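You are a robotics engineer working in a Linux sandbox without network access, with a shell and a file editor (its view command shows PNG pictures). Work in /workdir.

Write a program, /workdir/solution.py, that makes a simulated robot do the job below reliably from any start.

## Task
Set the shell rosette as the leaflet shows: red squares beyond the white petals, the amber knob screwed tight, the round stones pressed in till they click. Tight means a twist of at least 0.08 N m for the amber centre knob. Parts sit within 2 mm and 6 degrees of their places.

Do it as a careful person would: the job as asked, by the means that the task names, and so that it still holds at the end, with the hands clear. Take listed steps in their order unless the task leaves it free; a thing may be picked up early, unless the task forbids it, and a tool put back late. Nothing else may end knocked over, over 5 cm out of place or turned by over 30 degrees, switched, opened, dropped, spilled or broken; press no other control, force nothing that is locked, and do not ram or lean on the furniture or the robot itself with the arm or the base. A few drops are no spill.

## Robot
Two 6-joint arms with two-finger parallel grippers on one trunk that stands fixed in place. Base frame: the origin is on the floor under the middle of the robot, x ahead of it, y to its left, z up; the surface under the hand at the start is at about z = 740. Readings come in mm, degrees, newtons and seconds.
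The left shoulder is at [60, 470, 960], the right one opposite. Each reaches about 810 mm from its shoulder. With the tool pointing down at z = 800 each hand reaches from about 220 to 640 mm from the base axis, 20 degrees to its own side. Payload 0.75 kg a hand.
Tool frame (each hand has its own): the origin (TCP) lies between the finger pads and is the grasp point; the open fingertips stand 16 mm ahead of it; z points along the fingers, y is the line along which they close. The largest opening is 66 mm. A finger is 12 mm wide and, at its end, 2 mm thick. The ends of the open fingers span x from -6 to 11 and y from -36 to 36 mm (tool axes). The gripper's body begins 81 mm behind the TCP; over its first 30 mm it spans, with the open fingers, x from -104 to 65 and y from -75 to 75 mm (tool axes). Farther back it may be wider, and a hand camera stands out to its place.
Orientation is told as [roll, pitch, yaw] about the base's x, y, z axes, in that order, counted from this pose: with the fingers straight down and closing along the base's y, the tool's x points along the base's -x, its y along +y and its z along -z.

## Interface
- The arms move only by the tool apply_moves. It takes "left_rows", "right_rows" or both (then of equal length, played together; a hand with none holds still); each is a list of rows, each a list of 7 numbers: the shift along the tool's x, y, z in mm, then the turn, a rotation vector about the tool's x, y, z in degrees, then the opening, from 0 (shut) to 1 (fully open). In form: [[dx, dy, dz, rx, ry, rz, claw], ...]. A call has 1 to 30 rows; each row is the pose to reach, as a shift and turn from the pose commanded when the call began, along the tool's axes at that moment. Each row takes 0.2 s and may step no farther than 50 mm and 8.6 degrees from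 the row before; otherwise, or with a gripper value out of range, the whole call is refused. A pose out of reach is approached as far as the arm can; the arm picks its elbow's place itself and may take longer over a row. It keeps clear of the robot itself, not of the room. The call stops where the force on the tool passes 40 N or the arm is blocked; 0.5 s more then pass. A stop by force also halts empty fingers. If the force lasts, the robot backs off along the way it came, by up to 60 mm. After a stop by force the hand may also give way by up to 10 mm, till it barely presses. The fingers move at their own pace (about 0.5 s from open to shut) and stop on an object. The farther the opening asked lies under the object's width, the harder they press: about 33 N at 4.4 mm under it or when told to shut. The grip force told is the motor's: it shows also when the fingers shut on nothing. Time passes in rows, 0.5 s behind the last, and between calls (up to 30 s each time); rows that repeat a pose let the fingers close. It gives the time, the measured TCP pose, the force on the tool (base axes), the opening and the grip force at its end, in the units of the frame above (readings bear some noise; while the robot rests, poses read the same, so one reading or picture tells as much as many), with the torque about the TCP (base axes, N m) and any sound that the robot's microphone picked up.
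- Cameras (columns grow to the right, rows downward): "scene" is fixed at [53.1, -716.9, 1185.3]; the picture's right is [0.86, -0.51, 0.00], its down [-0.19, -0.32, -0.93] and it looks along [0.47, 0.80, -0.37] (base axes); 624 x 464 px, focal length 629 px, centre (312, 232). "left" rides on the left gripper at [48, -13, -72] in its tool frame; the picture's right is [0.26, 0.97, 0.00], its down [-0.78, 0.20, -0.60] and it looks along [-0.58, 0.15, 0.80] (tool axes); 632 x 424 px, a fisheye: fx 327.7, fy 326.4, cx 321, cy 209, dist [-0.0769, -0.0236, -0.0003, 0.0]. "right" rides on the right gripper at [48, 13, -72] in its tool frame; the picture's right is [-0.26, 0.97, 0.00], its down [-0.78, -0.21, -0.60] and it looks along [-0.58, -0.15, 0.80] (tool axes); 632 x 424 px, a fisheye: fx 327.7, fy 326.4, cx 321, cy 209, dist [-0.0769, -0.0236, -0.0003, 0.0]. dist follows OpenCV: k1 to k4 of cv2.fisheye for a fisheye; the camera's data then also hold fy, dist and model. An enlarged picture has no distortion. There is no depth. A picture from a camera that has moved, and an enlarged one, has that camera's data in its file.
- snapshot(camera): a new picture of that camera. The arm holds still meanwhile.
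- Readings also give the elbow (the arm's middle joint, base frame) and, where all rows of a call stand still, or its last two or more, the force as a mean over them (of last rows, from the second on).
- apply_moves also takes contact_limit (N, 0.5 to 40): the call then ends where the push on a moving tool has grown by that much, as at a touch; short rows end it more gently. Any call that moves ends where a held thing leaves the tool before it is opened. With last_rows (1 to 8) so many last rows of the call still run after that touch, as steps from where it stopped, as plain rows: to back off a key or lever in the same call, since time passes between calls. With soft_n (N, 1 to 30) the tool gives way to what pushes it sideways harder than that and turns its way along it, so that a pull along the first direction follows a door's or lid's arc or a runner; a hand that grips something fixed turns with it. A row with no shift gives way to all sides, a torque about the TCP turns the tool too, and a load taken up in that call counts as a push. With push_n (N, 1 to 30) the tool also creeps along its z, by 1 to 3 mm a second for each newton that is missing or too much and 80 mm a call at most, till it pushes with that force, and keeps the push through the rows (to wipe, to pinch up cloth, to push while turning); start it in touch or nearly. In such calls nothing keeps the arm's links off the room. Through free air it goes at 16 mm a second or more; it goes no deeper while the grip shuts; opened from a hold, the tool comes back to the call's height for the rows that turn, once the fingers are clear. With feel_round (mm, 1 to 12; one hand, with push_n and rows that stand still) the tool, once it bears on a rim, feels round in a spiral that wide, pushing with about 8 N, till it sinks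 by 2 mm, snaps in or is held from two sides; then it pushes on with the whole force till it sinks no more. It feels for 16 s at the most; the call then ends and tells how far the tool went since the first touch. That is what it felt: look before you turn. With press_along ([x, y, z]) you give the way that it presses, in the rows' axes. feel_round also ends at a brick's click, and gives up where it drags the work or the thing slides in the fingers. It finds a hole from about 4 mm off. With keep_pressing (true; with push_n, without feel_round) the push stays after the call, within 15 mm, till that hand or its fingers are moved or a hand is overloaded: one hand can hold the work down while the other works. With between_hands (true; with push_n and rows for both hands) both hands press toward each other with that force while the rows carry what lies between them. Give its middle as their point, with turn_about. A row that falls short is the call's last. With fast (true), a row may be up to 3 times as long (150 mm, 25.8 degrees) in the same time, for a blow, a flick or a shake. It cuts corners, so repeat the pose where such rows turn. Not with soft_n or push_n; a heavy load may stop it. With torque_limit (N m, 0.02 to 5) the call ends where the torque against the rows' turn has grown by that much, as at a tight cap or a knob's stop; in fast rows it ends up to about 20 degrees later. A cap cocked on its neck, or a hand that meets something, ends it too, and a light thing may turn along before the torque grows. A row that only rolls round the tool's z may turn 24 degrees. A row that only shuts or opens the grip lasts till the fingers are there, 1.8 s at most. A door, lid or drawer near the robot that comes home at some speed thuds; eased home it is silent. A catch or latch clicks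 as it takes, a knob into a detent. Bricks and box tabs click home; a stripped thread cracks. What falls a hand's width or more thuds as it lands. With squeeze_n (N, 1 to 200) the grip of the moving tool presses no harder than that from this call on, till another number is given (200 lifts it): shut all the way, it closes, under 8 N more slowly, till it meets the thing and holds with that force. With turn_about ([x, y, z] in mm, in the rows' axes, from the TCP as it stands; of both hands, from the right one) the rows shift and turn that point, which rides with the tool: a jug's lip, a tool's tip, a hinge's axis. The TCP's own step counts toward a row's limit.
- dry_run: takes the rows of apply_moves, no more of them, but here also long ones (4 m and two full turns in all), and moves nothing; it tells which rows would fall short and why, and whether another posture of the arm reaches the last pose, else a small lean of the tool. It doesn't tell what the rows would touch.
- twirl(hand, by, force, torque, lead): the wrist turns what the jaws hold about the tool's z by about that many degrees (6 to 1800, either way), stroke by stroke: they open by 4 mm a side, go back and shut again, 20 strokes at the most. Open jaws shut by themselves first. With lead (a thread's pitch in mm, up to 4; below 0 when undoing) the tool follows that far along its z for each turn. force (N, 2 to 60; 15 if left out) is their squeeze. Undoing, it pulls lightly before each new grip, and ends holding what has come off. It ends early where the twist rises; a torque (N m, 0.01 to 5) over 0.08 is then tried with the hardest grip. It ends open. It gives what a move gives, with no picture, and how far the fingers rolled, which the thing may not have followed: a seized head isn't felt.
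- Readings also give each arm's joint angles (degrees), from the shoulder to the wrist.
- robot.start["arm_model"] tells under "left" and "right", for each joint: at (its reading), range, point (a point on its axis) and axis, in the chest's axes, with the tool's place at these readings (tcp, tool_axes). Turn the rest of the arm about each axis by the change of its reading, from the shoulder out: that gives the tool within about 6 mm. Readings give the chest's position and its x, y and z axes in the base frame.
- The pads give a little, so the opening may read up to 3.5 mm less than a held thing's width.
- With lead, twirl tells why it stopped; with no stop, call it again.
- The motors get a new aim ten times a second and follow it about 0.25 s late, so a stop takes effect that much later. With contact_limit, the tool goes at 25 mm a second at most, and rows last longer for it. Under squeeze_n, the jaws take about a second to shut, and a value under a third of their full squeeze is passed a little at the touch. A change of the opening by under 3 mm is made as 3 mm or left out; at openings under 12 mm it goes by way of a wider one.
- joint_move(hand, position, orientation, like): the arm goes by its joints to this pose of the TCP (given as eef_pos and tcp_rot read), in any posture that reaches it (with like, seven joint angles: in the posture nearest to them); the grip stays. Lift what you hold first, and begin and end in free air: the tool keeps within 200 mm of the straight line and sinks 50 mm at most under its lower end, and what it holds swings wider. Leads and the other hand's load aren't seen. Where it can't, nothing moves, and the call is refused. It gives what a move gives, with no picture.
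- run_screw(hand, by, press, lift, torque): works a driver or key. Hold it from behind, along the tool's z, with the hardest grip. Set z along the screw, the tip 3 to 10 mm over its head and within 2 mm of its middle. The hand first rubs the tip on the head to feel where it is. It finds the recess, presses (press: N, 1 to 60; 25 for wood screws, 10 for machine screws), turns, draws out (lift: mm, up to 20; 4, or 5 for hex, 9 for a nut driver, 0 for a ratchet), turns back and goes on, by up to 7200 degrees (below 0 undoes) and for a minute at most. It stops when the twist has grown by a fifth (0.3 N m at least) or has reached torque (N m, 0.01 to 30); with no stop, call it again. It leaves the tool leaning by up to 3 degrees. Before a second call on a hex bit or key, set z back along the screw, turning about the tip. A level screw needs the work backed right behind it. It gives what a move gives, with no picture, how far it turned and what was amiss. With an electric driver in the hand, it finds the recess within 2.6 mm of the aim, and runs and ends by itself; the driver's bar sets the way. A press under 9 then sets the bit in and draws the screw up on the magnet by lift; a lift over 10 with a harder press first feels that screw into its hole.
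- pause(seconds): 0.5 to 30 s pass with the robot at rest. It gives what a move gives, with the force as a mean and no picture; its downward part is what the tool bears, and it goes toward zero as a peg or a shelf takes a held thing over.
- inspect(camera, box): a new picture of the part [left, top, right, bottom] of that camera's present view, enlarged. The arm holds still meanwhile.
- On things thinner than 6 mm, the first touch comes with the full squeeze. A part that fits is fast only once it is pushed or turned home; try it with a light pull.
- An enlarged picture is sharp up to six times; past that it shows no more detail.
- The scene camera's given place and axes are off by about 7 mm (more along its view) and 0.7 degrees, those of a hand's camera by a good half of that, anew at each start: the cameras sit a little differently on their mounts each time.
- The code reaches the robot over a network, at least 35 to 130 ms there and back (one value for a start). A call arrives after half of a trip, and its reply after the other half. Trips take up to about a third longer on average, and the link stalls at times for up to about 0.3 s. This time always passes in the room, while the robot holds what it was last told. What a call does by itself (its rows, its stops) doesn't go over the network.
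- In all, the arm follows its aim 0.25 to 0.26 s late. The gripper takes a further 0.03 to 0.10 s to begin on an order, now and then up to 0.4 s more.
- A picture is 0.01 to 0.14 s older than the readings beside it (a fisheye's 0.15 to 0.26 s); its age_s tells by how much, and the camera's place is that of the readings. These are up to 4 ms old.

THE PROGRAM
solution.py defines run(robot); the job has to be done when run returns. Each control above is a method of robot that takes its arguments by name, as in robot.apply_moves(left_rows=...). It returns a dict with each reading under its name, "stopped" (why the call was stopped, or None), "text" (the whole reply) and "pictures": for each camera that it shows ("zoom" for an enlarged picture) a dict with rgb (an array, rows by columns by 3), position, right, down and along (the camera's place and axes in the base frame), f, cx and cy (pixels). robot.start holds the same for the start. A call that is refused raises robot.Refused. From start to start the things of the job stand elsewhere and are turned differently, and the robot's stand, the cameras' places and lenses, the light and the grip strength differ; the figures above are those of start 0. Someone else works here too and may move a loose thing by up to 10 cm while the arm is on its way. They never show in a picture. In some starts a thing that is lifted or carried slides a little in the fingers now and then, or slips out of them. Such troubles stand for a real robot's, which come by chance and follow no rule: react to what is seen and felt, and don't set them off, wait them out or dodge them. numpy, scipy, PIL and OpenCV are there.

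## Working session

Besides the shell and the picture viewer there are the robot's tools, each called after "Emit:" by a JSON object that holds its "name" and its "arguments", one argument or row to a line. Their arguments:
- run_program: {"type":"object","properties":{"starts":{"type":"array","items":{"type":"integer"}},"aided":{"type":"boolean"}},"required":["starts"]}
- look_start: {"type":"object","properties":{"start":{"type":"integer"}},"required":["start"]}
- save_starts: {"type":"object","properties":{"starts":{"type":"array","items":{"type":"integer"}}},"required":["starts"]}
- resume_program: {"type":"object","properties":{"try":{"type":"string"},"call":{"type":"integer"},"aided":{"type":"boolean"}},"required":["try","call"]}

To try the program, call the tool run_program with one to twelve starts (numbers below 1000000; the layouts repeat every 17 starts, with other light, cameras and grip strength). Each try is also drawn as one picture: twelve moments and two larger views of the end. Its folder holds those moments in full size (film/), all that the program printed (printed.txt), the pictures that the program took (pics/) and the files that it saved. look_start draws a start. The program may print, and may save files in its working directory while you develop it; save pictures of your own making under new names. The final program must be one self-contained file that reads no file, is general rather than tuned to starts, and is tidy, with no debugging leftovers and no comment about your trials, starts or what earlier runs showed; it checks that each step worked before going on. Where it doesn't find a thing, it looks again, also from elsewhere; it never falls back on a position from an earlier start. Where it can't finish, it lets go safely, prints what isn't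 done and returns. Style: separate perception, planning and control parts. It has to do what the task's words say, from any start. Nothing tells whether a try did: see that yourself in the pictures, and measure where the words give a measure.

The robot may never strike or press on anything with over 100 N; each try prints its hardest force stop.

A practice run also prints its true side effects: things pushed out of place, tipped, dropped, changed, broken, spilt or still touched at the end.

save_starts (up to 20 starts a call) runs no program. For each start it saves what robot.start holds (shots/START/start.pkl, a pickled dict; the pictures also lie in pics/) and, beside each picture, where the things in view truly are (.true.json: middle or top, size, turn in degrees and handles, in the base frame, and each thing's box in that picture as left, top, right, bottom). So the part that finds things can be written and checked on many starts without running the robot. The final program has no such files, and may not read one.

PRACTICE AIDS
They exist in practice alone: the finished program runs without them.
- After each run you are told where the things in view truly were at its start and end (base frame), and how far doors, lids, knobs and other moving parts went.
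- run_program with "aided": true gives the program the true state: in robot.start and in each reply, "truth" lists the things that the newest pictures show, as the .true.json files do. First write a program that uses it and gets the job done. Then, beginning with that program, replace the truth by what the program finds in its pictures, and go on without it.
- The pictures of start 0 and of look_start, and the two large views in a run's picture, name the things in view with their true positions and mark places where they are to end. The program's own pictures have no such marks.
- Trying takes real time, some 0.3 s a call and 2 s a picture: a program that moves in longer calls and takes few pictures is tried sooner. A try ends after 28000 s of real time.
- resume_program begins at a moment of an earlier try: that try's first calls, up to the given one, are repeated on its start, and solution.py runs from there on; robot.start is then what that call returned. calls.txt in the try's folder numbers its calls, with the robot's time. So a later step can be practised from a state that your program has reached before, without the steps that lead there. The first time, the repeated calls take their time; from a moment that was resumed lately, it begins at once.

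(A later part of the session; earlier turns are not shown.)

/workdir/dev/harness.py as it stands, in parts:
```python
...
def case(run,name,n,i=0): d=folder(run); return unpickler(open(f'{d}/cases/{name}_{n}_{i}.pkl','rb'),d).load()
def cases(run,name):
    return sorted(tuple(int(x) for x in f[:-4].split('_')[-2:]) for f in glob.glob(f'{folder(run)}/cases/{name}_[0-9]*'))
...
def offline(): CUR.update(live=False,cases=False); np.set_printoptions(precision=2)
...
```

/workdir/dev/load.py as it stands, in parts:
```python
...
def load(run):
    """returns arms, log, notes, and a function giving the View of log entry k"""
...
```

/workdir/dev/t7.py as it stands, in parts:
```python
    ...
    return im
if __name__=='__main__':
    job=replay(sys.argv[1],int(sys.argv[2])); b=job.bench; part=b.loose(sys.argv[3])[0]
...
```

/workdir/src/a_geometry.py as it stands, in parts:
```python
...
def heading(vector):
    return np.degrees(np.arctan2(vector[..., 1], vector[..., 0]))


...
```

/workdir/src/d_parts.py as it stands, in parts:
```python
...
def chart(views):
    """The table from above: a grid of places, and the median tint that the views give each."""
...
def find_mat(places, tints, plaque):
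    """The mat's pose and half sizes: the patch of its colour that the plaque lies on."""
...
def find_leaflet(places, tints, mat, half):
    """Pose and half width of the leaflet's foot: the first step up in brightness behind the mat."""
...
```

```bash
cd /workdir; cat src/d_parts.py; ls runs | tail -12; cat dev/rec.py
```

```text
from c_plaque import *
# ======================================================================================
# Perception: the parts, by their colours and their outlines
# ======================================================================================

TINTS = {"white": (-0.07, 0.16), "pink": (0.34, 0.27), "red": (0.93, 0.08),
         "blue": (-0.34, 0.77), "teal": (-0.77, 0.16), "amber": (0.2, -0.8)}
WIDE_REACHES, SHADE = (4, 2.5, 1.6, 1.0, 0.7, 0.7), 0.5
RESTING, LOOSE = np.diag([0, 0, 1, 4, 4, 0]), np.diag([0.003] * 3 + [1e-4] * 3)


def ramp(values, low, high):
    return np.clip((values - low) / (high - low), 0, 1)


def likeness(rgb, mat, colour):
    """How surely each pixel has the colour of a part, from 0 to 1."""
    red, blue, light = tint(rgb, mat)
    if colour == "white":
        return ramp(light, 0.1, 0.35) * ramp(blue, 0.02, 0.1) * ramp(-np.abs(red + 0.06), -0.2, -0.12)
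    a, b = TINTS[colour]
    along, across = (red * a + blue * b) / (a * a + b * b), (blue * a - red * b) / (a * a + b * b)
    spread = 0.75 if colour == "amber" else 0.4
    return (ramp(along, 0.35, 0.6) * ramp(spread - np.abs(across) / np.maximum(along, 0.1), -0.1, 0.1)
            * ramp(light + np.maximum(red, blue), -1.2, -0.8))


def silhouette(view, points, count):
    """Evenly spaced places on the outline of a convex body: its points, their pixels, the normals."""
    pixels = view.project(points)
    ring = cv2.convexHull(pixels.astype(np.float32), returnPoints=False)[:, 0]
    after = np.roll(ring, -1)
    sides = pixels[after] - pixels[ring]
    ends = np.cumsum(norm(sides))
    stations = (np.arange(count) + 0.5) * ends[-1] / count
    side = np.searchsorted(ends, stations)
    share = 1 - ((ends[side] - stations) / norm(sides[side]))[:, None]
    places = points[ring[side]] * (1 - share) + points[after[side]] * share
    return places, view.project(places), unit(sides[side][:, ::-1] * [1, -1])


def tangent_planes(view, pixels, normals):
    """Outward normals of the planes through the camera and lines in its picture."""
    local = np.c_[normals * view.focal, -(normals * (pixels - view.centre)).sum(1)]
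    return unit(local) @ view.pose[:3, :3].T


def trace_edges(view, points, colour, reach, count=64, floor=0):
    """Looks for the sharp edge of a body within reach of where its outline is expected.

    Gives the outline's points, the planes that the edges lie in, and how clear each edge is
    (below zero where it is hidden, or lower than the floor).
    """
    places, pixels, normals = silhouette(view, points, count)
    scale = view.focal / max(put(inv(view.pose), places)[:, 2].mean(), 30)
    pitch = max(0.7, reach * scale / 24)
    half = int(np.ceil((reach * scale + 4) / pitch))
    steps = np.arange(-half, half + 1) * pitch
    lines = pixels[:, None] + normals[:, None] * steps[:, None]
    beside = normals[:, None, ::-1] * [1, -1] * max(1.0, 0.15 * scale)
    colours = np.mean([sample(view.rgb, lines + k * beside) for k in (-2, -1, 0, 1, 2)], 0)
    slopes = norm(ndimage.gaussian_filter1d(np.log(colours + 30), max(1, 1.0 / pitch), axis=1, order=1))
    slopes = np.sqrt(slopes / pitch + 1e-6)
    if colour:
        alike = likeness(colours, view.mat, colour) * pitch / scale
        beyond = np.cumsum(alike[:, ::-1], 1)[:, ::-1]
        slopes = slopes * np.exp(-np.maximum(beyond - 1.5 / scale, 0) / 0.8)
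    place, height, inside = edge_peaks(slopes * np.exp(-0.35 * (steps / steps[-1]) ** 2), steps)
    clear = ramp(height, 0.06, 0.14) * inside
    core = lines[:, np.abs(steps) <= 0.7 * scale + 2]
    hidden = ~view.shows(core).all(1) | (places[:, 2] < floor)
    if colour:
        hidden |= view.behind_fingers(core).any(1)
        hidden |= view.behind_fingers((pixels + normals * place[:, None])[:, None])[:, 0]
    return places, tangent_planes(view, pixels + normals * place[:, None], normals), np.where(hidden, -1, clear)


def align(poses, terms, prior, softness):
    """One robust step that brings a body's points onto their planes; gives its poses and the misses.

    Each picture has a term and a pose. As a camera's place is never quite right, the further poses
    may shift a little against the first one. The prior is a pose and a stiffness about it.
    """
    points, normals, levels, weights = (np.concatenate(values) for values in zip(*terms))
    owners = np.repeat(np.arange(len(terms)), [len(term[0]) for term in terms])
    misses = (points * normals).sum(1) - levels
    slopes = np.hstack([normals, np.radians(np.cross(points - poses[owners, :3, 3], normals)),
                        *(normals * (owners == k)[:, None] for k in range(1, len(terms)))])
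    slips = (poses[1:, :3, 3] - poses[0, :3, 3]).ravel()
    stiffness = np.diag(np.r_[[1e-3] * 3, [2e-4] * 3, [0.3] * len(slips)])
    stiffness[:6, :6] += prior[1]
    pull, change = np.r_[prior[1] @ offset(poses[0], prior[0]), -0.3 * slips], np.zeros(len(stiffness))
    for _ in range(4):
        trust = np.maximum(weights, 0) / (1 + ((misses + slopes @ change) / softness) ** 2)
        change = np.linalg.solve(slopes.T * trust @ slopes + stiffness, pull - slopes.T @ (trust * misses))
    change /= max(1, np.abs(change).max() / 25)
    places = poses[:, :3, 3] + change[:3] + np.r_[0, 0, 0, change[6:]].reshape(-1, 3)
    return frame(rot(change[3:6]) @ poses[:, :3, :3], places), misses + slopes @ change


def fit_edges(views, corners, colour, pose, prior, reaches=(2.5, 1.6, 1.0, 0.7, 0.7), floor=0):
    """Refines a part's pose on its edges; also gives the share of its outline that agrees."""
    poses = np.array([pose] * len(views))
    for reach in reaches:
        terms = []
        for view, pose in zip(views, poses):
            places, normals, clear = trace_edges(view, put(pose, corners), colour, reach, floor=floor)
            terms.append((places, normals, normals @ view.pose[:3, 3], clear))
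        poses, misses = align(poses, terms, prior, reach / 4)
    clear = np.concatenate([term[3] for term in terms])
    agreeing = (np.maximum(clear, 0) * np.exp(-(misses / 0.2) ** 2)).sum()
    return poses[0], agreeing / max((clear >= 0).sum(), 24 * len(views))


def colour_patch(view, colour, place, radius):
    """The outline in pixels of the patch of a colour that lies nearest to a place, or None."""
    middle = view.project(place)
    span = radius * view.focal / max(put(inv(view.pose), place)[2], 20)
    stride = max(1, int(span / 80))
    axes = [np.arange(max(0, int(m - span)), min(size, int(m + span)), stride) for m, size in zip(middle, view.size)]
    if min(map(len, axes)) < 5:
        return None
    pixels = np.stack(np.meshgrid(*axes), -1)
    colours, free = sample(view.rgb, pixels), ~view.behind_fingers(pixels)
    shade = np.clip(np.median(colours[free, 1]) / view.mat[1], SHADE, 1.1) if free.any() else 1
    mask = (likeness(colours, shade * view.mat, colour) > 0.4) & free
    grain = max(2, int(span / stride / radius * (4 if colour == "amber" else 1)))
    mask = cv2.morphologyEx(mask.astype(np.uint8), cv2.MORPH_CLOSE, np.ones((3, 3), np.uint8))
    mask = ndimage.binary_opening(ndimage.binary_fill_holes(mask), np.ones((grain, grain)))
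    labels, count = ndimage.label(mask)
    patches = [pixels[labels == k + 1] for k in range(count)]
    patches = [p for p in patches if len(p) * (stride * radius / span) ** 2 > 50]
    if not patches:
        return None
    return cv2.convexHull(min(patches, key=lambda p: norm(p.mean(0) - middle)).astype(np.float32))[:, 0]


def patch_planes(views, colour, place, radius):
    """Planes that touch a part's colour patches from all round, and how far the part must reach each."""
    normals, found = about(2, np.arange(0, 360, 11.25))[:, :2, 0], []
    for view in views:
        patch = colour_patch(view, colour, place, radius)
        if patch is None:
            return None
        pixels = patch[(normals @ patch.T).argmax(1)]
        outside = pixels[:, None] + normals[:, None] * np.array([2, 5, 9])[:, None]
        free = view.shows(outside).all(1) & ~view.behind_fingers(outside).any(1)
        planes = tangent_planes(view, pixels, normals)
        found.append((planes, planes @ view.pose[:3, 3] + 0.3, free * (0.15 if colour == "white" else 0.5)))
    return [np.concatenate(values) for values in zip(*found)]


def fit_patches(planes, corners, pose, prior, rounds=7):
    """Rough pose of a part from the planes round its colour patches, and the mean misfit."""
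    normals, levels, snug = planes
    for _ in range(rounds):
        placed = put(pose, corners)
        points = placed[(normals @ placed.T).argmax(1)]
        weights = np.where((points * normals).sum(1) < levels, 1, snug)
        (pose,), misses = align(pose[None], [(points, normals, levels, weights)], prior, 1.5)
    return pose, np.mean(weights * np.log1p(misses ** 2))


def best_fits(views, planes, shape, colour, starts, stiffness, count, floor):
    """Edge fits from those of the starting poses that go best with the colour patches."""
    rough = [(*fit_patches(planes, shape.corners, start, (start, stiffness)), start) for start in starts]
    tried, fits = [], []
    for pose, _, start in sorted(rough, key=lambda fit: fit[1]):
        if len(tried) < count and all(shape.apart(pose, other) > 1.5 for other in tried):
            tried.append(pose)
            fits.append(fit_edges(views, shape.corners, colour, pose, (start, stiffness), WIDE_REACHES, floor))
    return fits


def sole_evidence(view, shape, pose):
    """From -1 to 1: whether the crisp rim of the flat sole shows where this pose would have it."""
    sight = view.pose[:3, 3] - pose[:3, 3]
    if unit(sight) @ pose[:3, 2] > -0.3 or shape is KNOB:
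        return 0
    places, pixels, normals = silhouette(view, put(pose, shape.corners[shape.corners[:, 2] == 0]), 240)
    lines = pixels[:, None] + normals[:, None] * np.linspace(-1.2, 1.2, 49)[:, None] * view.focal / norm(sight)
    colours = ndimage.uniform_filter1d(np.log(sample(view.rgb, lines) + 30), 10, axis=0, mode="wrap")
    fine, coarse = (ndimage.gaussian_filter1d(colours, width, axis=1, order=1) for width in (1.5, 4.5))
    facing = (unit(places - pose[:3, 3]) - pose[:3, 2]) @ unit(sight)
    crisp = norm(fine - coarse)[facing > min(0.7, np.median(facing)), 16:33].max(1)
    return 2 * ramp(np.percentile(crisp, 30), 0.005, 0.015) - 1


def locate_part(views, colour, place, levels, floor):
    """The pose of a loose part, the share of its outline that agrees, and its lead over other attitudes.

    It may rest in any of its ways on one of the given levels, or lean on something. What lies
    lower than the floor may be hidden.
    """
    shape, fits, starts = SHAPES[colour], [], []
    planes = patch_planes(views, colour, place, 35)
    if planes is None:
        return None, 0, 0
    for level, (way, rest) in itertools.product(levels, enumerate(shape.rests)):
        turns = np.arange(0, 360 / shape.folds if way < 2 else 360, 30 if shape is SQUARE and way < 2 else 45)
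        starts += [frame(about(2, turns), np.r_[place[:2], level]) @ rest]
        fits += best_fits(views, planes, shape, colour, starts[-1], RESTING, 3, floor)
    if max(share for _, share in fits) < 0.75:
        leaning = best_fits(views, planes, shape, colour, np.vstack(starts[:len(shape.rests)]), LOOSE, 8, floor)
        fits += [(pose, share - 0.1) for pose, share in leaning if shape.lean(pose) > 7 or not levels]
    scores = np.array([share + 0.15 * np.mean([sole_evidence(view, shape, pose) for view in views])
                       for pose, share in fits])
    pose, share = fits[scores.argmax()]
    rivals = [angle_between(other[2, :3], shape.twins[:, :3, :3] @ pose[2, :3]).min() > 20 for other, _ in fits]
    return shape.upheld(pose), share, scores.max() - scores[rivals].max(initial=0)


def refit_part(view, colour, guess, stiffness, floor=0):
    """The pose of a part that should lie near a guess, and the share of its outline that agrees."""
    shape, prior = SHAPES[colour], (guess, stiffness)
    fits = [fit_edges([view], shape.corners, colour, guess, prior, floor=floor)]
    if fits[0][1] < 0.65:
        planes = patch_planes([view], colour, put(guess, shape.middle), 30)
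        if planes is None:
            return guess, 0
        rough = fit_patches(planes, shape.corners, guess, prior)[0]
        fits += [fit_edges([view], shape.corners, colour, start, prior, WIDE_REACHES, floor) for start in (guess, rough)]
    return max(fits, key=lambda fit: fit[1])


def shows_colour(view, colour, pose):
    """Whether a part's colour shows on most of its top, were it at this pose."""
    shape = SHAPES[colour]
    colours = view.colours_at(put(pose, shape.corners[shape.corners[:, 2] > shape.height - 1.5]))
    return np.mean(likeness(np.nan_to_num(colours), SHADE * view.mat, colour) > 0.4) > 0.4


def sits_well(view, colour, seat):
    """Whether a stone lies level in its setting; only a square has room enough to lie turned in it."""
    shape = SHAPES[colour]
    pose, share = refit_part(view, colour, seat, np.diag([0.1, 0.1, 0.1, 0.02, 0.02, 0.02]), seat[2, 3] + 6.5)
    change = offset(seat, pose)
    trace("seat", colour, change, share, seat)
    return (share > 0.3 and norm(change[:2]) < 1.8 and change[2] < 2.8 and norm(change[3:5]) < 5
            and (shape is not SQUARE or abs(change[5]) < 5) and shows_colour(view, colour, seat))


def knob_height(view, plaque):
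    """How high over the plaque's face the knob stands on the stud; None if it doesn't."""
    guesses = [plaque @ frame(place=(height - RIM_HEIGHT) * EZ) for height in (1, 5.5)]
    stiffness = np.diag([0.3, 0.3, 0.01, 1, 1, 4])
    pose, share = max((refit_part(view, "amber", guess, stiffness, plaque[2, 3]) for guess in guesses), key=lambda fit: fit[1])
    place = (inv(plaque) @ pose)[:3, 3] + RIM_HEIGHT * EZ
    trace("knob", place, share)
    return place[2] if share > 0.3 and norm(place[:2]) < 2.5 else None


def finger_edges(view):
    """Points on the fingertips' outlines, and the planes in the camera's frame that they are seen in."""
    shift = np.zeros(3)
    for reach in (3, 1.5, 0.8):
        fingers = [(FINGER_END + EY * view.gap / 2) * [1, side, 1] + shift for side in (-1, 1)]
        traces = [trace_edges(view, put(view.tool, finger), None, reach, 90) for finger in fingers]
        places, normals, clear = (np.concatenate(values) for values in zip(*traces))
        points = put(inv(view.tool), places) - shift
        found = (clear > 0.5) & (points[:, 2] > -5)
        term = places[found], normals[found], normals[found] @ view.pose[:3, 3], clear[found]
        rigid = view.tool, np.diag([0.05] * 3 + [1e3] * 3)
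        shift = shift + (inv(view.tool) @ align(view.tool[None], [term], rigid, reach / 4)[0])[0, :3, 3]
    return points[found], normals[found] @ view.pose[:3, :3]


def mat_colour(views, plaque):
    """The colour of the mat, from a ring round the near side of the plaque."""
    radius, angle = grid([120, 130, 140], np.arange(80, 280, 5))
    ring = plaque[:3, 3] * [1, 1, 0] + MAT_Z * EZ + radius[:, None] * about(2, angle)[..., 0]
    colours = np.vstack([view.colours_at(ring) for view in views])
    colours = colours[colours[:, 0] > 1.2 * colours[:, 2]]
    return np.median(colours, 0)


def chart(views):
    """The table from above: a grid of places, and the median tint that the views give each."""
    x, y = np.meshgrid(np.arange(150, 950, 2.0), np.arange(-560, 560, 2.0), indexing="ij")
    places = np.stack([x, y, np.full_like(x, MAT_Z)], -1)
    tints = np.sort([np.stack(tint(view.colours_at(places), view.mat), -1).astype(np.float16) for view in views], 0)
    middle = (~np.isnan(tints)).sum(0, keepdims=True) // 2
    return places, np.nan_to_num(np.take_along_axis(tints, middle, 0)[0].astype(np.float32), nan=-1)


def find_mat(places, tints, plaque):
    """The mat's pose and half sizes: the patch of its colour that the plaque lies on."""
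    plain = (norm(tints[..., :2]) < 0.09) & (np.abs(tints[..., 2]) < 0.6)
    distance = norm(places[..., :2] - plaque[:2, 3])
    labels, _ = ndimage.label(ndimage.binary_opening(plain & (distance > PLAQUE_RADIUS), np.ones((9, 9))))
    near = np.bincount(labels[(labels > 0) & (distance < 170)]).argmax()
    middle, size, turn = cv2.minAreaRect(places[labels == near][:, :2].astype(np.float32))
    quarter = round(turn / 90)
    return frame(about(2, turn - 90 * quarter), np.r_[middle, MAT_Z]), np.roll(size, quarter) / 2 + 1


def find_leaflet(places, tints, mat, half):
    """Pose and half width of the leaflet's foot: the first step up in brightness behind the mat."""
    depth = put(inv(mat), places)[..., 0] - half[0]
    light = ndimage.uniform_filter(tints[..., 2], 3)
    rise = np.roll(light, -2, 0) - np.roll(light, 3, 0)
    steps = (rise > 0.22) & (np.roll(light, -2, 0) > -0.1) & (depth > 20) & (depth < 200) & (np.roll(light, 4, 0) > -0.9)
    columns = np.flatnonzero(steps.any(0))
    feet = places[steps.argmax(0)[columns], columns]
    best = np.zeros(len(feet), bool)
    for a, b in itertools.combinations(feet[::6], 2):
        if abs(b[0] - a[0]) < 0.4 * abs(b[1] - a[1]):
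            best = max(best, np.abs(np.cross(feet - a, unit(b - a))[:, 2]) < 4, key=np.sum)
    line = max(np.split(feet[best], np.flatnonzero(np.diff(feet[best, 1]) > 25) + 1), key=len)
    if len(line) < 80:
        return mat @ frame(place=[half[0] + 35, 0, TABLE_Z - MAT_Z]), half[1]
    slope, start = np.polyfit(line[:, 1], line[:, 0], 1)
    middle, seen = (line[0, 1] + line[-1, 1]) / 2, np.ptp(line[:, 1]) / 2
    pose = frame(about(2, -np.degrees(np.arctan(slope))), [start + slope * middle - 5, middle, TABLE_Z])
    return pose, max(seen, 2 * LEAFLET_HALF - seen)


def spot_parts(view, plaque):
    """Colour, rough place and worth of every patch in a picture that could be a part."""
    spots = []
    for colour in TINTS:
        mask = (likeness(cv2.blur(view.rgb, (2, 2)), view.mat, colour) > 0.45) & (view.fingers == 0)
        mask = cv2.morphologyEx(mask.astype(np.uint8), cv2.MORPH_CLOSE, np.ones((3, 3), np.uint8))
        grain = int(max(2, (6 if colour == "amber" else 3) * view.focal / (view.pose[2, 3] - MAT_Z) / 1.2))
        mask = cv2.morphologyEx(mask, cv2.MORPH_OPEN, np.ones((grain, grain), np.uint8))
        _, _, boxes, middles = cv2.connectedComponentsWithStats(mask)
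        for box, middle in zip(boxes[1:], middles[1:]):
            place = view.on_level(middle, RIM_Z + SHAPES[colour].middle[2] - 2)
            if norm((place - plaque[:3, 3])[:2]) > PLAQUE_RADIUS:
                place = view.on_level(middle, MAT_Z + SHAPES[colour].middle[2] + 1)
            local, ray = put(inv(view.pose), place), view.rays(middle)
            area = box[4] * (local[2] / view.focal) ** 2 * local[2] / norm(local)
            least, most = (300, 1800) if colour == "amber" else (130, 1500)
            if least < area < most and -ray[2] > 0.4 and box[4] > 0.3 * box[2] * box[3]:
                spots.append((colour, place, ray[2] ** 4 * min(area / least, 2.5)))
    return spots
018_start5
019_start5
020_start5
021_start5
022_start5
023_start5
024_start1
024_start5
025_start0
025_start12
025_start14
025_start8
"""dev harness: records all calls; zoom pictures go to v/<call>.png"""
import pickle, numpy as np, time, os, cv2
def slim(r,n,folder='v'):
    r=dict(r); pics=r.pop('pictures',{})
    if 'zoom' in pics:
        os.makedirs(folder,exist_ok=True); z=dict(pics['zoom'])
        cv2.imwrite(f'{folder}/{n}.png',z.pop('rgb')[...,::-1],[cv2.IMWRITE_PNG_COMPRESSION,1]); r['pictures']={'zoom':z}
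    return r
class Rec:
    def __init__(s,robot,base=0):
        s.__dict__.update(r=robot,start=robot.start,Refused=robot.Refused,log={},notes=[],t0=time.time(),n=base)
    def __getattr__(s,n):
        f=getattr(s.r,n)
        def g(**kw):
            r=f(**kw); s.n+=1; s.log[s.n]=(n,kw,slim(r,s.n)); return r
        return g
    def note(s,tag,**kw): s.notes.append((s.n,tag,kw))
    def save(s): pickle.dump((s.log,s.notes),open('log.pkl','wb'))
class Replay:
    """gives the logged replies of a run, from call n on"""
    class Refused(Exception): pass
    def __init__(s,folder,n):
        s.__dict__.update(folder=folder,n=n,log=pickle.load(open(folder+'/log.pkl','rb'))[0],start={})
    def note(s,*a,**k): pass
    def __getattr__(s,name):
        def g(**kw):
            s.n+=1; n,k,r=s.log[s.n]; assert n==name,(s.n,n,name)
            if 'pictures' in r: r=dict(r,pictures={'zoom':dict(r['pictures']['zoom'],rgb=cv2.imread(f'{s.folder}/v/{s.n}.png')[...,::-1])})
            return r
        return g
```

```bash
cd /workdir; grep -n "====\|SETBACK\|station\|plan " runs/025_start12/trace.txt | head -50; ls runs/025_start12/ck | sort -n | head -30 | tr '\n' ' '; cat runs/025_start12/printed.txt | head
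```

```text
22:  92 station [-104.0 112.0 0.0]
23:  92 ==== teal [416.1 47.7 757.7] 0 0
25:  97 plan left False tilt 0.01 0.00
32: 110 station [-104.0 112.0 0.0]
33: 110 ==== pink [478.8 152.9 757.7] 0 0
36: 115 plan left False tilt 0.04 0.00
43: 127 station [-104.0 112.0 0.0]
44: 127 ==== teal [394.2 102.5 757.7] 0 0
46: 129 plan left False tilt 0.01 0.00
53: 144 station [-104.0 112.0 0.0]
54: 144 ==== drag [-104.0 112.0 0.0] right 35.00
61: 161 ==== amber [439.9 -210.6 764.1] 0 1
63: 163 plan right False tilt 0.00 0.00
70: 176 ==== amber [417.3 -214.6 764.1] 1 1
72: 178 plan right False tilt 0.00 0.00
79: 190 ==== amber [417.1 -214.2 763.3] 2 1
82: 194 plan right False tilt 0.00 0.00
89: 206 ==== amber [418.0 -215.2 763.4] 3 1
91: 208 plan right False tilt 0.00 0.00
98: 220 ==== amber [417.9 -214.3 763.4] 4 1
100: 222 plan right False tilt 0.00 0.00
107: 234 ==== amber [419.2 -214.9 763.4] 5 1
109: 236 plan right False tilt 0.00 0.00
116: 248 ==== amber [417.1 -215.4 763.8] 6 1
118: 250 plan right False tilt 0.00 0.00
125: 263 ==== amber [416.8 -214.9 763.4] 7 1
127: 265 plan right False tilt 0.00 0.00
134: 279 ==== amber [417.4 -215.0 763.5] 8 1
136: 281 plan right False tilt 0.00 0.00
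143: 295 ==== amber [416.8 -212.6 763.3] 9 1
145: 297 plan right False tilt 0.00 0.00
152: 314 ==== amber [417.7 -215.6 763.4] 10 1
154: 316 plan right False tilt 0.00 0.00
161: 328 ==== amber [418.0 -213.6 763.1] 11 1
163: 330 plan right False tilt 0.00 0.00
170: 345 ==== amber [418.0 -215.6 763.4] 12 1
172: 347 plan right False tilt 0.00 0.00
179: 360 ==== amber [417.6 -213.3 763.4] 13 1
181: 362 plan right False tilt 0.00 0.00
188: 378 ==== amber [418.0 -215.2 763.4] 14 1
190: 380 plan right False tilt 0.00 0.00
197: 394 ==== amber [419.6 -212.7 763.4] 15 1
199: 396 plan right False tilt 0.00 0.00
206: 409 ==== amber [417.5 -213.9 763.2] 16 1
209: 413 plan right False tilt 0.00 0.00
216: 425 ==== amber [417.9 -214.2 763.4] 17 1
218: 427 plan right False tilt 0.00 0.00
225: 439 ==== amber [418.3 -214.7 763.5] 18 1
227: 441 plan right False tilt 0.00 0.00
234: 453 ==== amber [417.9 -215.0 763.5] 19 1
start.pkl 92.pkl 110.pkl 127.pkl 144.pkl 161.pkl 176.pkl 190.pkl 206.pkl 220.pkl 234.pkl 248.pkl 263.pkl 279.pkl 295.pkl 314.pkl 328.pkl 345.pkl 360.pkl 378.pkl 394.pkl 409.pkl 425.pkl 439.pkl 453.pkl 469.pkl 486.pkl 504.pkl 519.pkl 539.pkl Setback: a amber knob slipped from the fingers.
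Setback: a amber knob slipped from the fingers.
Setback: a amber knob slipped from the fingers.
Setback: a amber knob slipped from the fingers.
Setback: a amber knob slipped from the fingers.
enough
real 2405
```

```bash
cd /workdir; python3 dev/t7.py 025_start12 161 amber; grep -n -B6 -A12 "SETBACK" runs/025_start12/trace.txt | head -80; grep -n "stock" runs/025_start12/trace.txt
```

```text
 163 measure amber 1 0.65 0.15 [439.6 -211.9 750.0] [0.0 -0.0 1.0] 0.00
None
339- 641 plan right False tilt 0.00 0.00
340- 643 pick refit [0.1 0.4 -0.2 -0.0 -0.0 -0.0] 0.60
341- 644 settled 0 [0.1 -1.8 0.0] -0.28
342- 645 settled 1 [-0.0 0.0 0.0] 0.14
343- 646 shut 26.40 28.00 [-0.4 0.5 -0.1]
344- 647 !! None stopped in row 8 (right hand): the held thing left the tool; the commanded pose is now the
345: 647 SETBACK a amber knob slipped from the fingers
346- 653 found plaque [0.3 -0.7 0.0 0.0 0.0 0.5]
347- 657 stock amber [415.1 -213.8 764.1] 1.74
348- 657 ==== amber [415.1 -213.8 764.1] 0 1
349- 659 measure amber 1 0.58 0.21 [415.4 -213.2 750.1] [0.0 0.0 1.0] 0.01
350- 659 plan right False tilt 0.00 0.00
351- 661 pick refit [-0.1 -0.4 -0.1 0.0 0.0 -0.3] 0.63
352- 662 settled 0 [-0.9 -0.6 0.0] 0.77
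353- 664 settled 2 [0.6 0.2 0.0] -0.06
354- 665 shut 26.40 28.00 [0.3 0.4 -0.3]
355- 668 in hand [0.2 -0.2 -0.5 -0.0 -0.8 -0.0] 0.63
356- 670 down [-2.7 -1.9 0.6]
357- 672 ==== amber [415.9 -215.8 763.8] 1 1
--
491- 900 plan right False tilt 0.00 0.00
492- 902 pick refit [0.5 0.1 -0.1 0.0 0.0 0.2] 0.62
493- 903 settled 0 [-0.2 -0.4 0.0] -0.62
494- 907 settled 4 [0.2 -0.4 0.0] 0.08
495- 908 shut 26.70 28.00 [0.9 -0.6 0.8]
496- 909 !! None stopped in row 5 (right hand): the held thing left the tool; the commanded pose is now the
497: 909 SETBACK a amber knob slipped from the fingers
498- 915 found plaque [-0.2 -0.2 0.0 0.0 0.0 -0.0]
499- 919 stock amber [421.7 -215.7 764.1] 1.72
500- 919 ==== amber [421.7 -215.7 764.1] 0 1
501- 921 measure amber 1 0.53 0.10 [422.5 -215.6 750.1] [0.0 -0.0 1.0] 0.02
502- 924 measure amber 2 0.57 0.21 [421.5 -215.6 750.2] [0.0 -0.0 1.0] 0.02
503- 924 plan right False tilt 0.00 0.00
504- 927 pick refit [0.1 -0.1 0.0 -0.0 0.0 0.1] 0.63
505- 928 settled 0 [0.1 -0.3 0.0] -0.37
506- 929 settled 1 [-0.8 -0.4 0.0] 0.35
507- 930 shut 26.70 28.00 [-0.8 -0.2 0.1]
508- 933 in hand [-0.3 -0.1 -0.1 -0.0 -1.5 0.0] 0.60
509- 935 down [-2.2 -0.7 0.0]
--
568-1034 plan right False tilt 0.00 0.00
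569-1036 pick refit [-0.2 0.4 0.3 0.0 0.0 -0.3] 0.62
570-1038 settled 1 [-1.2 0.8 0.0] -2.79
571-1039 settled 1 [-0.0 -0.6 0.0] -0.96
572-1040 shut 26.40 28.00 [0.7 -0.2 -1.1]
573-1041 !! None stopped in row 7 (right hand): the held thing left the tool; the commanded pose is now the
574:1041 SETBACK a amber knob slipped from the fingers
575-1047 found plaque [0.2 0.4 0.0 0.0 0.0 -0.0]
576-1051 stock amber [419.8 -214.2 764.1] 1.68
577-1051 ==== amber [419.8 -214.2 764.1] 0 1
578-1053 measure amber 1 0.63 0.17 [420.4 -213.7 750.0] [0.0 0.0 1.0] 0.01
579-1053 plan right False tilt 0.00 0.00
580-1055 pick refit [-0.5 -0.3 0.3 -0.0 0.0 -0.4] 0.64
581-1056 settled 0 [0.2 0.1 0.0] 0.15
582-1060 settled 4 [0.1 -0.0 0.0] -0.12
583-1061 shut 26.40 28.00 [0.2 -0.0 0.7]
584-1064 in hand [0.0 -0.0 -0.3 -0.0 -1.5 -0.0] 0.67
585-1066 down [-1.6 -0.6 -0.2]
586-1068 ==== amber [417.3 -214.3 763.2] 1 1
--
688-1238 plan right False tilt 0.00 0.00
689-1240 pick refit [-0.7 -0.0 -0.3 0.0 -0.0 -0.6] 0.65
690-1241 settled 0 [-0.9 0.0 0.0] -0.76
691-1242 settled 1 [0.2 -0.1 0.0] 0.18
692-1243 shut 26.70 28.00 [0.1 0.1 -0.2]
693-1244 !! None stopped in row 8 (right hand): the held thing left the tool; the commanded pose is now the
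694:1244 SETBACK a amber knob slipped from the fingers
695-1250 found plaque [-0.0 -0.4 0.0 0.0 0.0 0.0]
696-1254 stock amber [418.1 -214.6 764.1] 1.71
697-1254 ==== amber [418.1 -214.6 764.1] 0 1
698-1256 measure amber 1 0.61 0.20 [418.4 -214.3 750.1] [0.0 -0.0 1.0] 0.01
699-1256 plan right False tilt 0.00 0.00
700-1258 pick refit [-0.3 -0.1 -0.3 -0.0 -0.0 -0.6] 0.65
701-1259 settled 0 [-0.4 -0.1 0.0] -0.06
702-1260 settled 1 [0.0 0.0 0.0] -0.28
703-1261 shut 26.40 28.00 [-0.2 0.1 -0.7]
704-1264 in hand [0.2 -0.2 -0.6 -0.0 -0.6 0.0] 0.61
705-1266 down [-1.9 -1.8 0.2]
706-1268 ==== amber [417.3 -215.5 763.4] 1 1
--
3:  92 stock pink [478.8 152.9 757.7] 6.47
4:  92 stock teal [407.9 -27.1 757.7] 6.31
5:  92 stock teal [367.5 -48.9 757.7] 5.95
6:  92 stock teal [389.1 -152.5 757.7] 5.74
7:  92 stock teal [394.2 102.5 757.7] 5.55
8:  92 stock blue [490.1 -204.7 757.7] 5.53
9:  92 stock teal [416.1 47.7 757.7] 5.29
10:  92 stock teal [375.6 185.4 757.7] 4.63
11:  92 stock amber [439.9 -210.6 764.1] 4.43
12:  92 stock red [489.4 -270.4 757.7] 4.41
13:  92 stock white [483.9 220.9 757.7] 4.37
14:  92 stock red [528.4 -251.7 757.7] 4.30
15:  92 stock pink [561.7 202.0 757.7] 4.17
16:  92 stock blue [587.1 -221.1 757.7] 3.90
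17:  92 stock white [518.6 272.2 757.7] 3.42
18:  92 stock pink [629.1 165.6 757.7] 3.22
19:  92 stock white [639.2 281.0 757.7] 2.85
20:  92 stock red [678.0 -279.9 757.7] 2.54
21:  92 stock blue [659.4 -200.5 757.7] 1.65
347: 657 stock amber [415.1 -213.8 764.1] 1.74
499: 919 stock amber [421.7 -215.7 764.1] 1.72
576:1051 stock amber [419.8 -214.2 764.1] 1.68
696:1254 stock amber [418.1 -214.6 764.1] 1.71
1014:1810 stock amber [418.9 -213.8 764.1] 1.71
```

View /workdir/tmp/a.png

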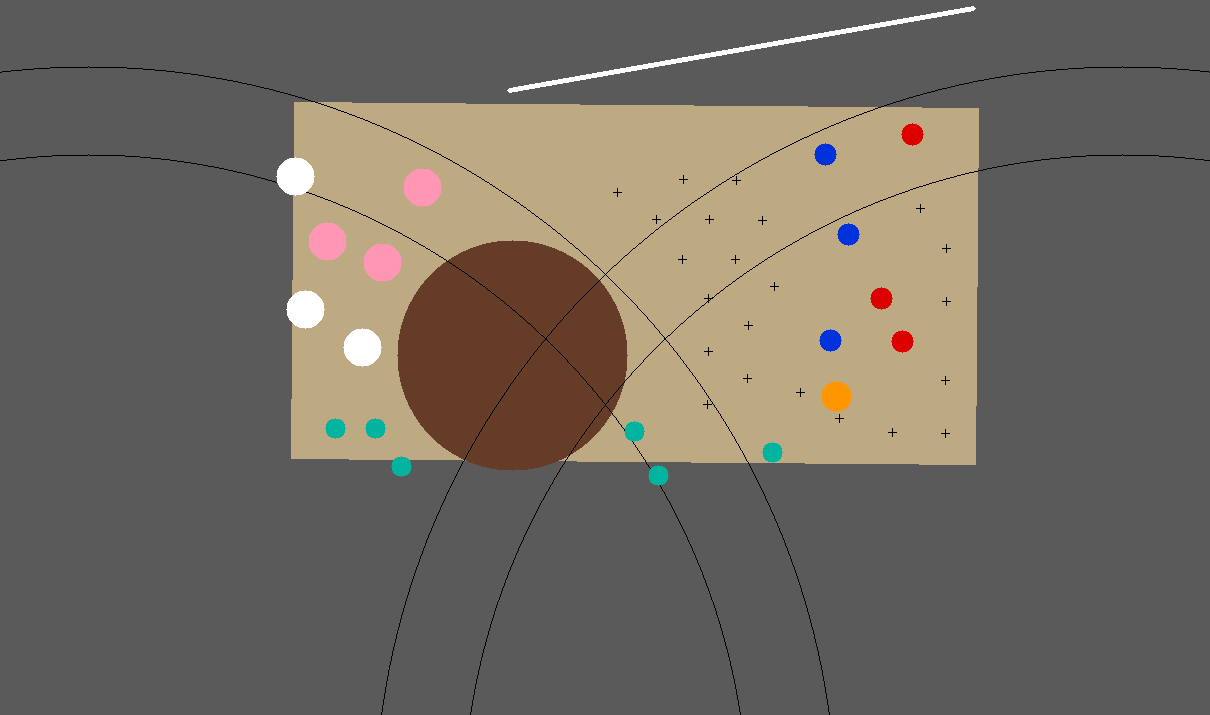

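```bash
cd /workdir; ls shots/12 shots/12/pics; python3 - <<'E'
import json,glob
for s in range(17):
    f=glob.glob(f'shots/{s}/pics/*scene*.true.json')[0]; T=json.load(open(f))
    T=T if isinstance(T,list) else T.get('things',T)
    if s==12: print([t['name'] for t in T]); print(T[0])
E
ls runs/025_start12/cases | grep spot | head -30; ls runs/025_start12/
```

```text
shots/12:
pics
start.pkl

shots/12/pics:
000_left.json
000_left.png
000_left.true.json
000_right.json
000_right.png
000_right.true.json
000_scene.json
000_scene.png
000_scene.true.json
['round plaque', 'white shell petal', 'red square stone', 'pink shell petal', 'blue square stone', 'white shell petal', 'red square stone', 'pink shell petal', 'blue square stone', 'white shell petal', 'red square stone', 'pink shell petal', 'blue square stone', 'teal round stone', 'teal round stone', 'teal round stone']
{'name': 'round plaque', 'centre': [580.0, -23.0, 764.0], 'size': [210.0, 209.0, 29.0], 'yaw': -90.0, 'tilt': 0, 'foot_top_z': [750.0, 779.0], 'box': [237, 284, 388, 351]}
spot_parts_1051_0.pkl
spot_parts_1254_0.pkl
spot_parts_1810_0.pkl
spot_parts_657_0.pkl
spot_parts_919_0.pkl
spot_parts_92_0.pkl
spot_parts_92_1.pkl
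spot_parts_92_2.pkl
spot_parts_92_3.pkl
spot_parts_92_4.pkl
spot_parts_92_5.pkl
calls.txt
cases
ck
film
film.png
log.pkl
pics
printed.txt
solution.py
trace.txt
v
```

```bash
cd /workdir; cat > dev/t8.py <<'E'
from harness import *
globals().update({k:v for k,v in M.items() if not k.startswith('__')})
def survey_views(run):
    cs=cases(run,'spot_parts'); n=cs[0][0]
    out=[case(run,'spot_parts',a,i)[0] for a,i in cs if a==n]
    return [o[0] for o in out],out[0][1]
def picture(run):
    views,plaque=survey_views(run); offline()
    places,tints=chart(views)
    mat,half=find_mat(places,tints,plaque); lf,lh=find_leaflet(places,tints,mat,half)
    rgb=np.exp(np.stack([tints[...,1]+tints[...,2],tints[...,2],tints[...,0]+tints[...,2]],-1))*[110,150,170]
    im=np.ascontiguousarray(np.clip(rgb,0,255).astype(np.uint8)[::-1,::-1])
    P=lambda p:(int((560-p[1])/2),int((950-p[0])/2))
    c=put(mat,np.c_[np.array([[1,1],[1,-1],[-1,-1],[-1,1]])*half,np.zeros(4)]); cv2.polylines(im,[np.array([P(p) for p in c])],True,(0,255,0))
    cv2.line(im,*[P(put(lf,[0,s*lh,0])) for s in(1,-1)],(0,0,255),1)
    print(run,len(views),mat[:2,3].round(),heading(mat[:3,0]).round(1),half.round(),'plaque',put(inv(mat),plaque[:3,3]).round()[:2],'leaflet',put(inv(mat),lf[:3,3]).round()[:2],heading(lf[:3,0]).round(1),round(lh))
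    return im
if __name__=='__main__':
    ims=[picture(r) for r in sys.argv[1:]]
    while len(ims)%2: ims.append(0*ims[0])
    cv2.imwrite('tmp/a.png',np.vstack([np.hstack(ims[i:i+2]) for i in range(0,len(ims),2)]))
E
python3 dev/t8.py 025_start12 025_start0 025_start8 025_start14
```

```text
025_start12 6 [543. -27.] -0.6 [162. 311.] plaque [40.  1.] leaflet [ 222. -136.] 9.8 256
025_start0 6 [438.  36.] 0.0 [161. 311.] plaque [41.  1.] leaflet [209.  81.] 2.6 211
025_start8 6 [480.  65.] 5.2 [161. 312.] plaque [40. -0.] leaflet [196.   0.] 5.2 312
025_start14 6 [487.  75.] 0.0 [160. 310.] plaque [39.  1.] leaflet [228.  47.] 6.1 248
```

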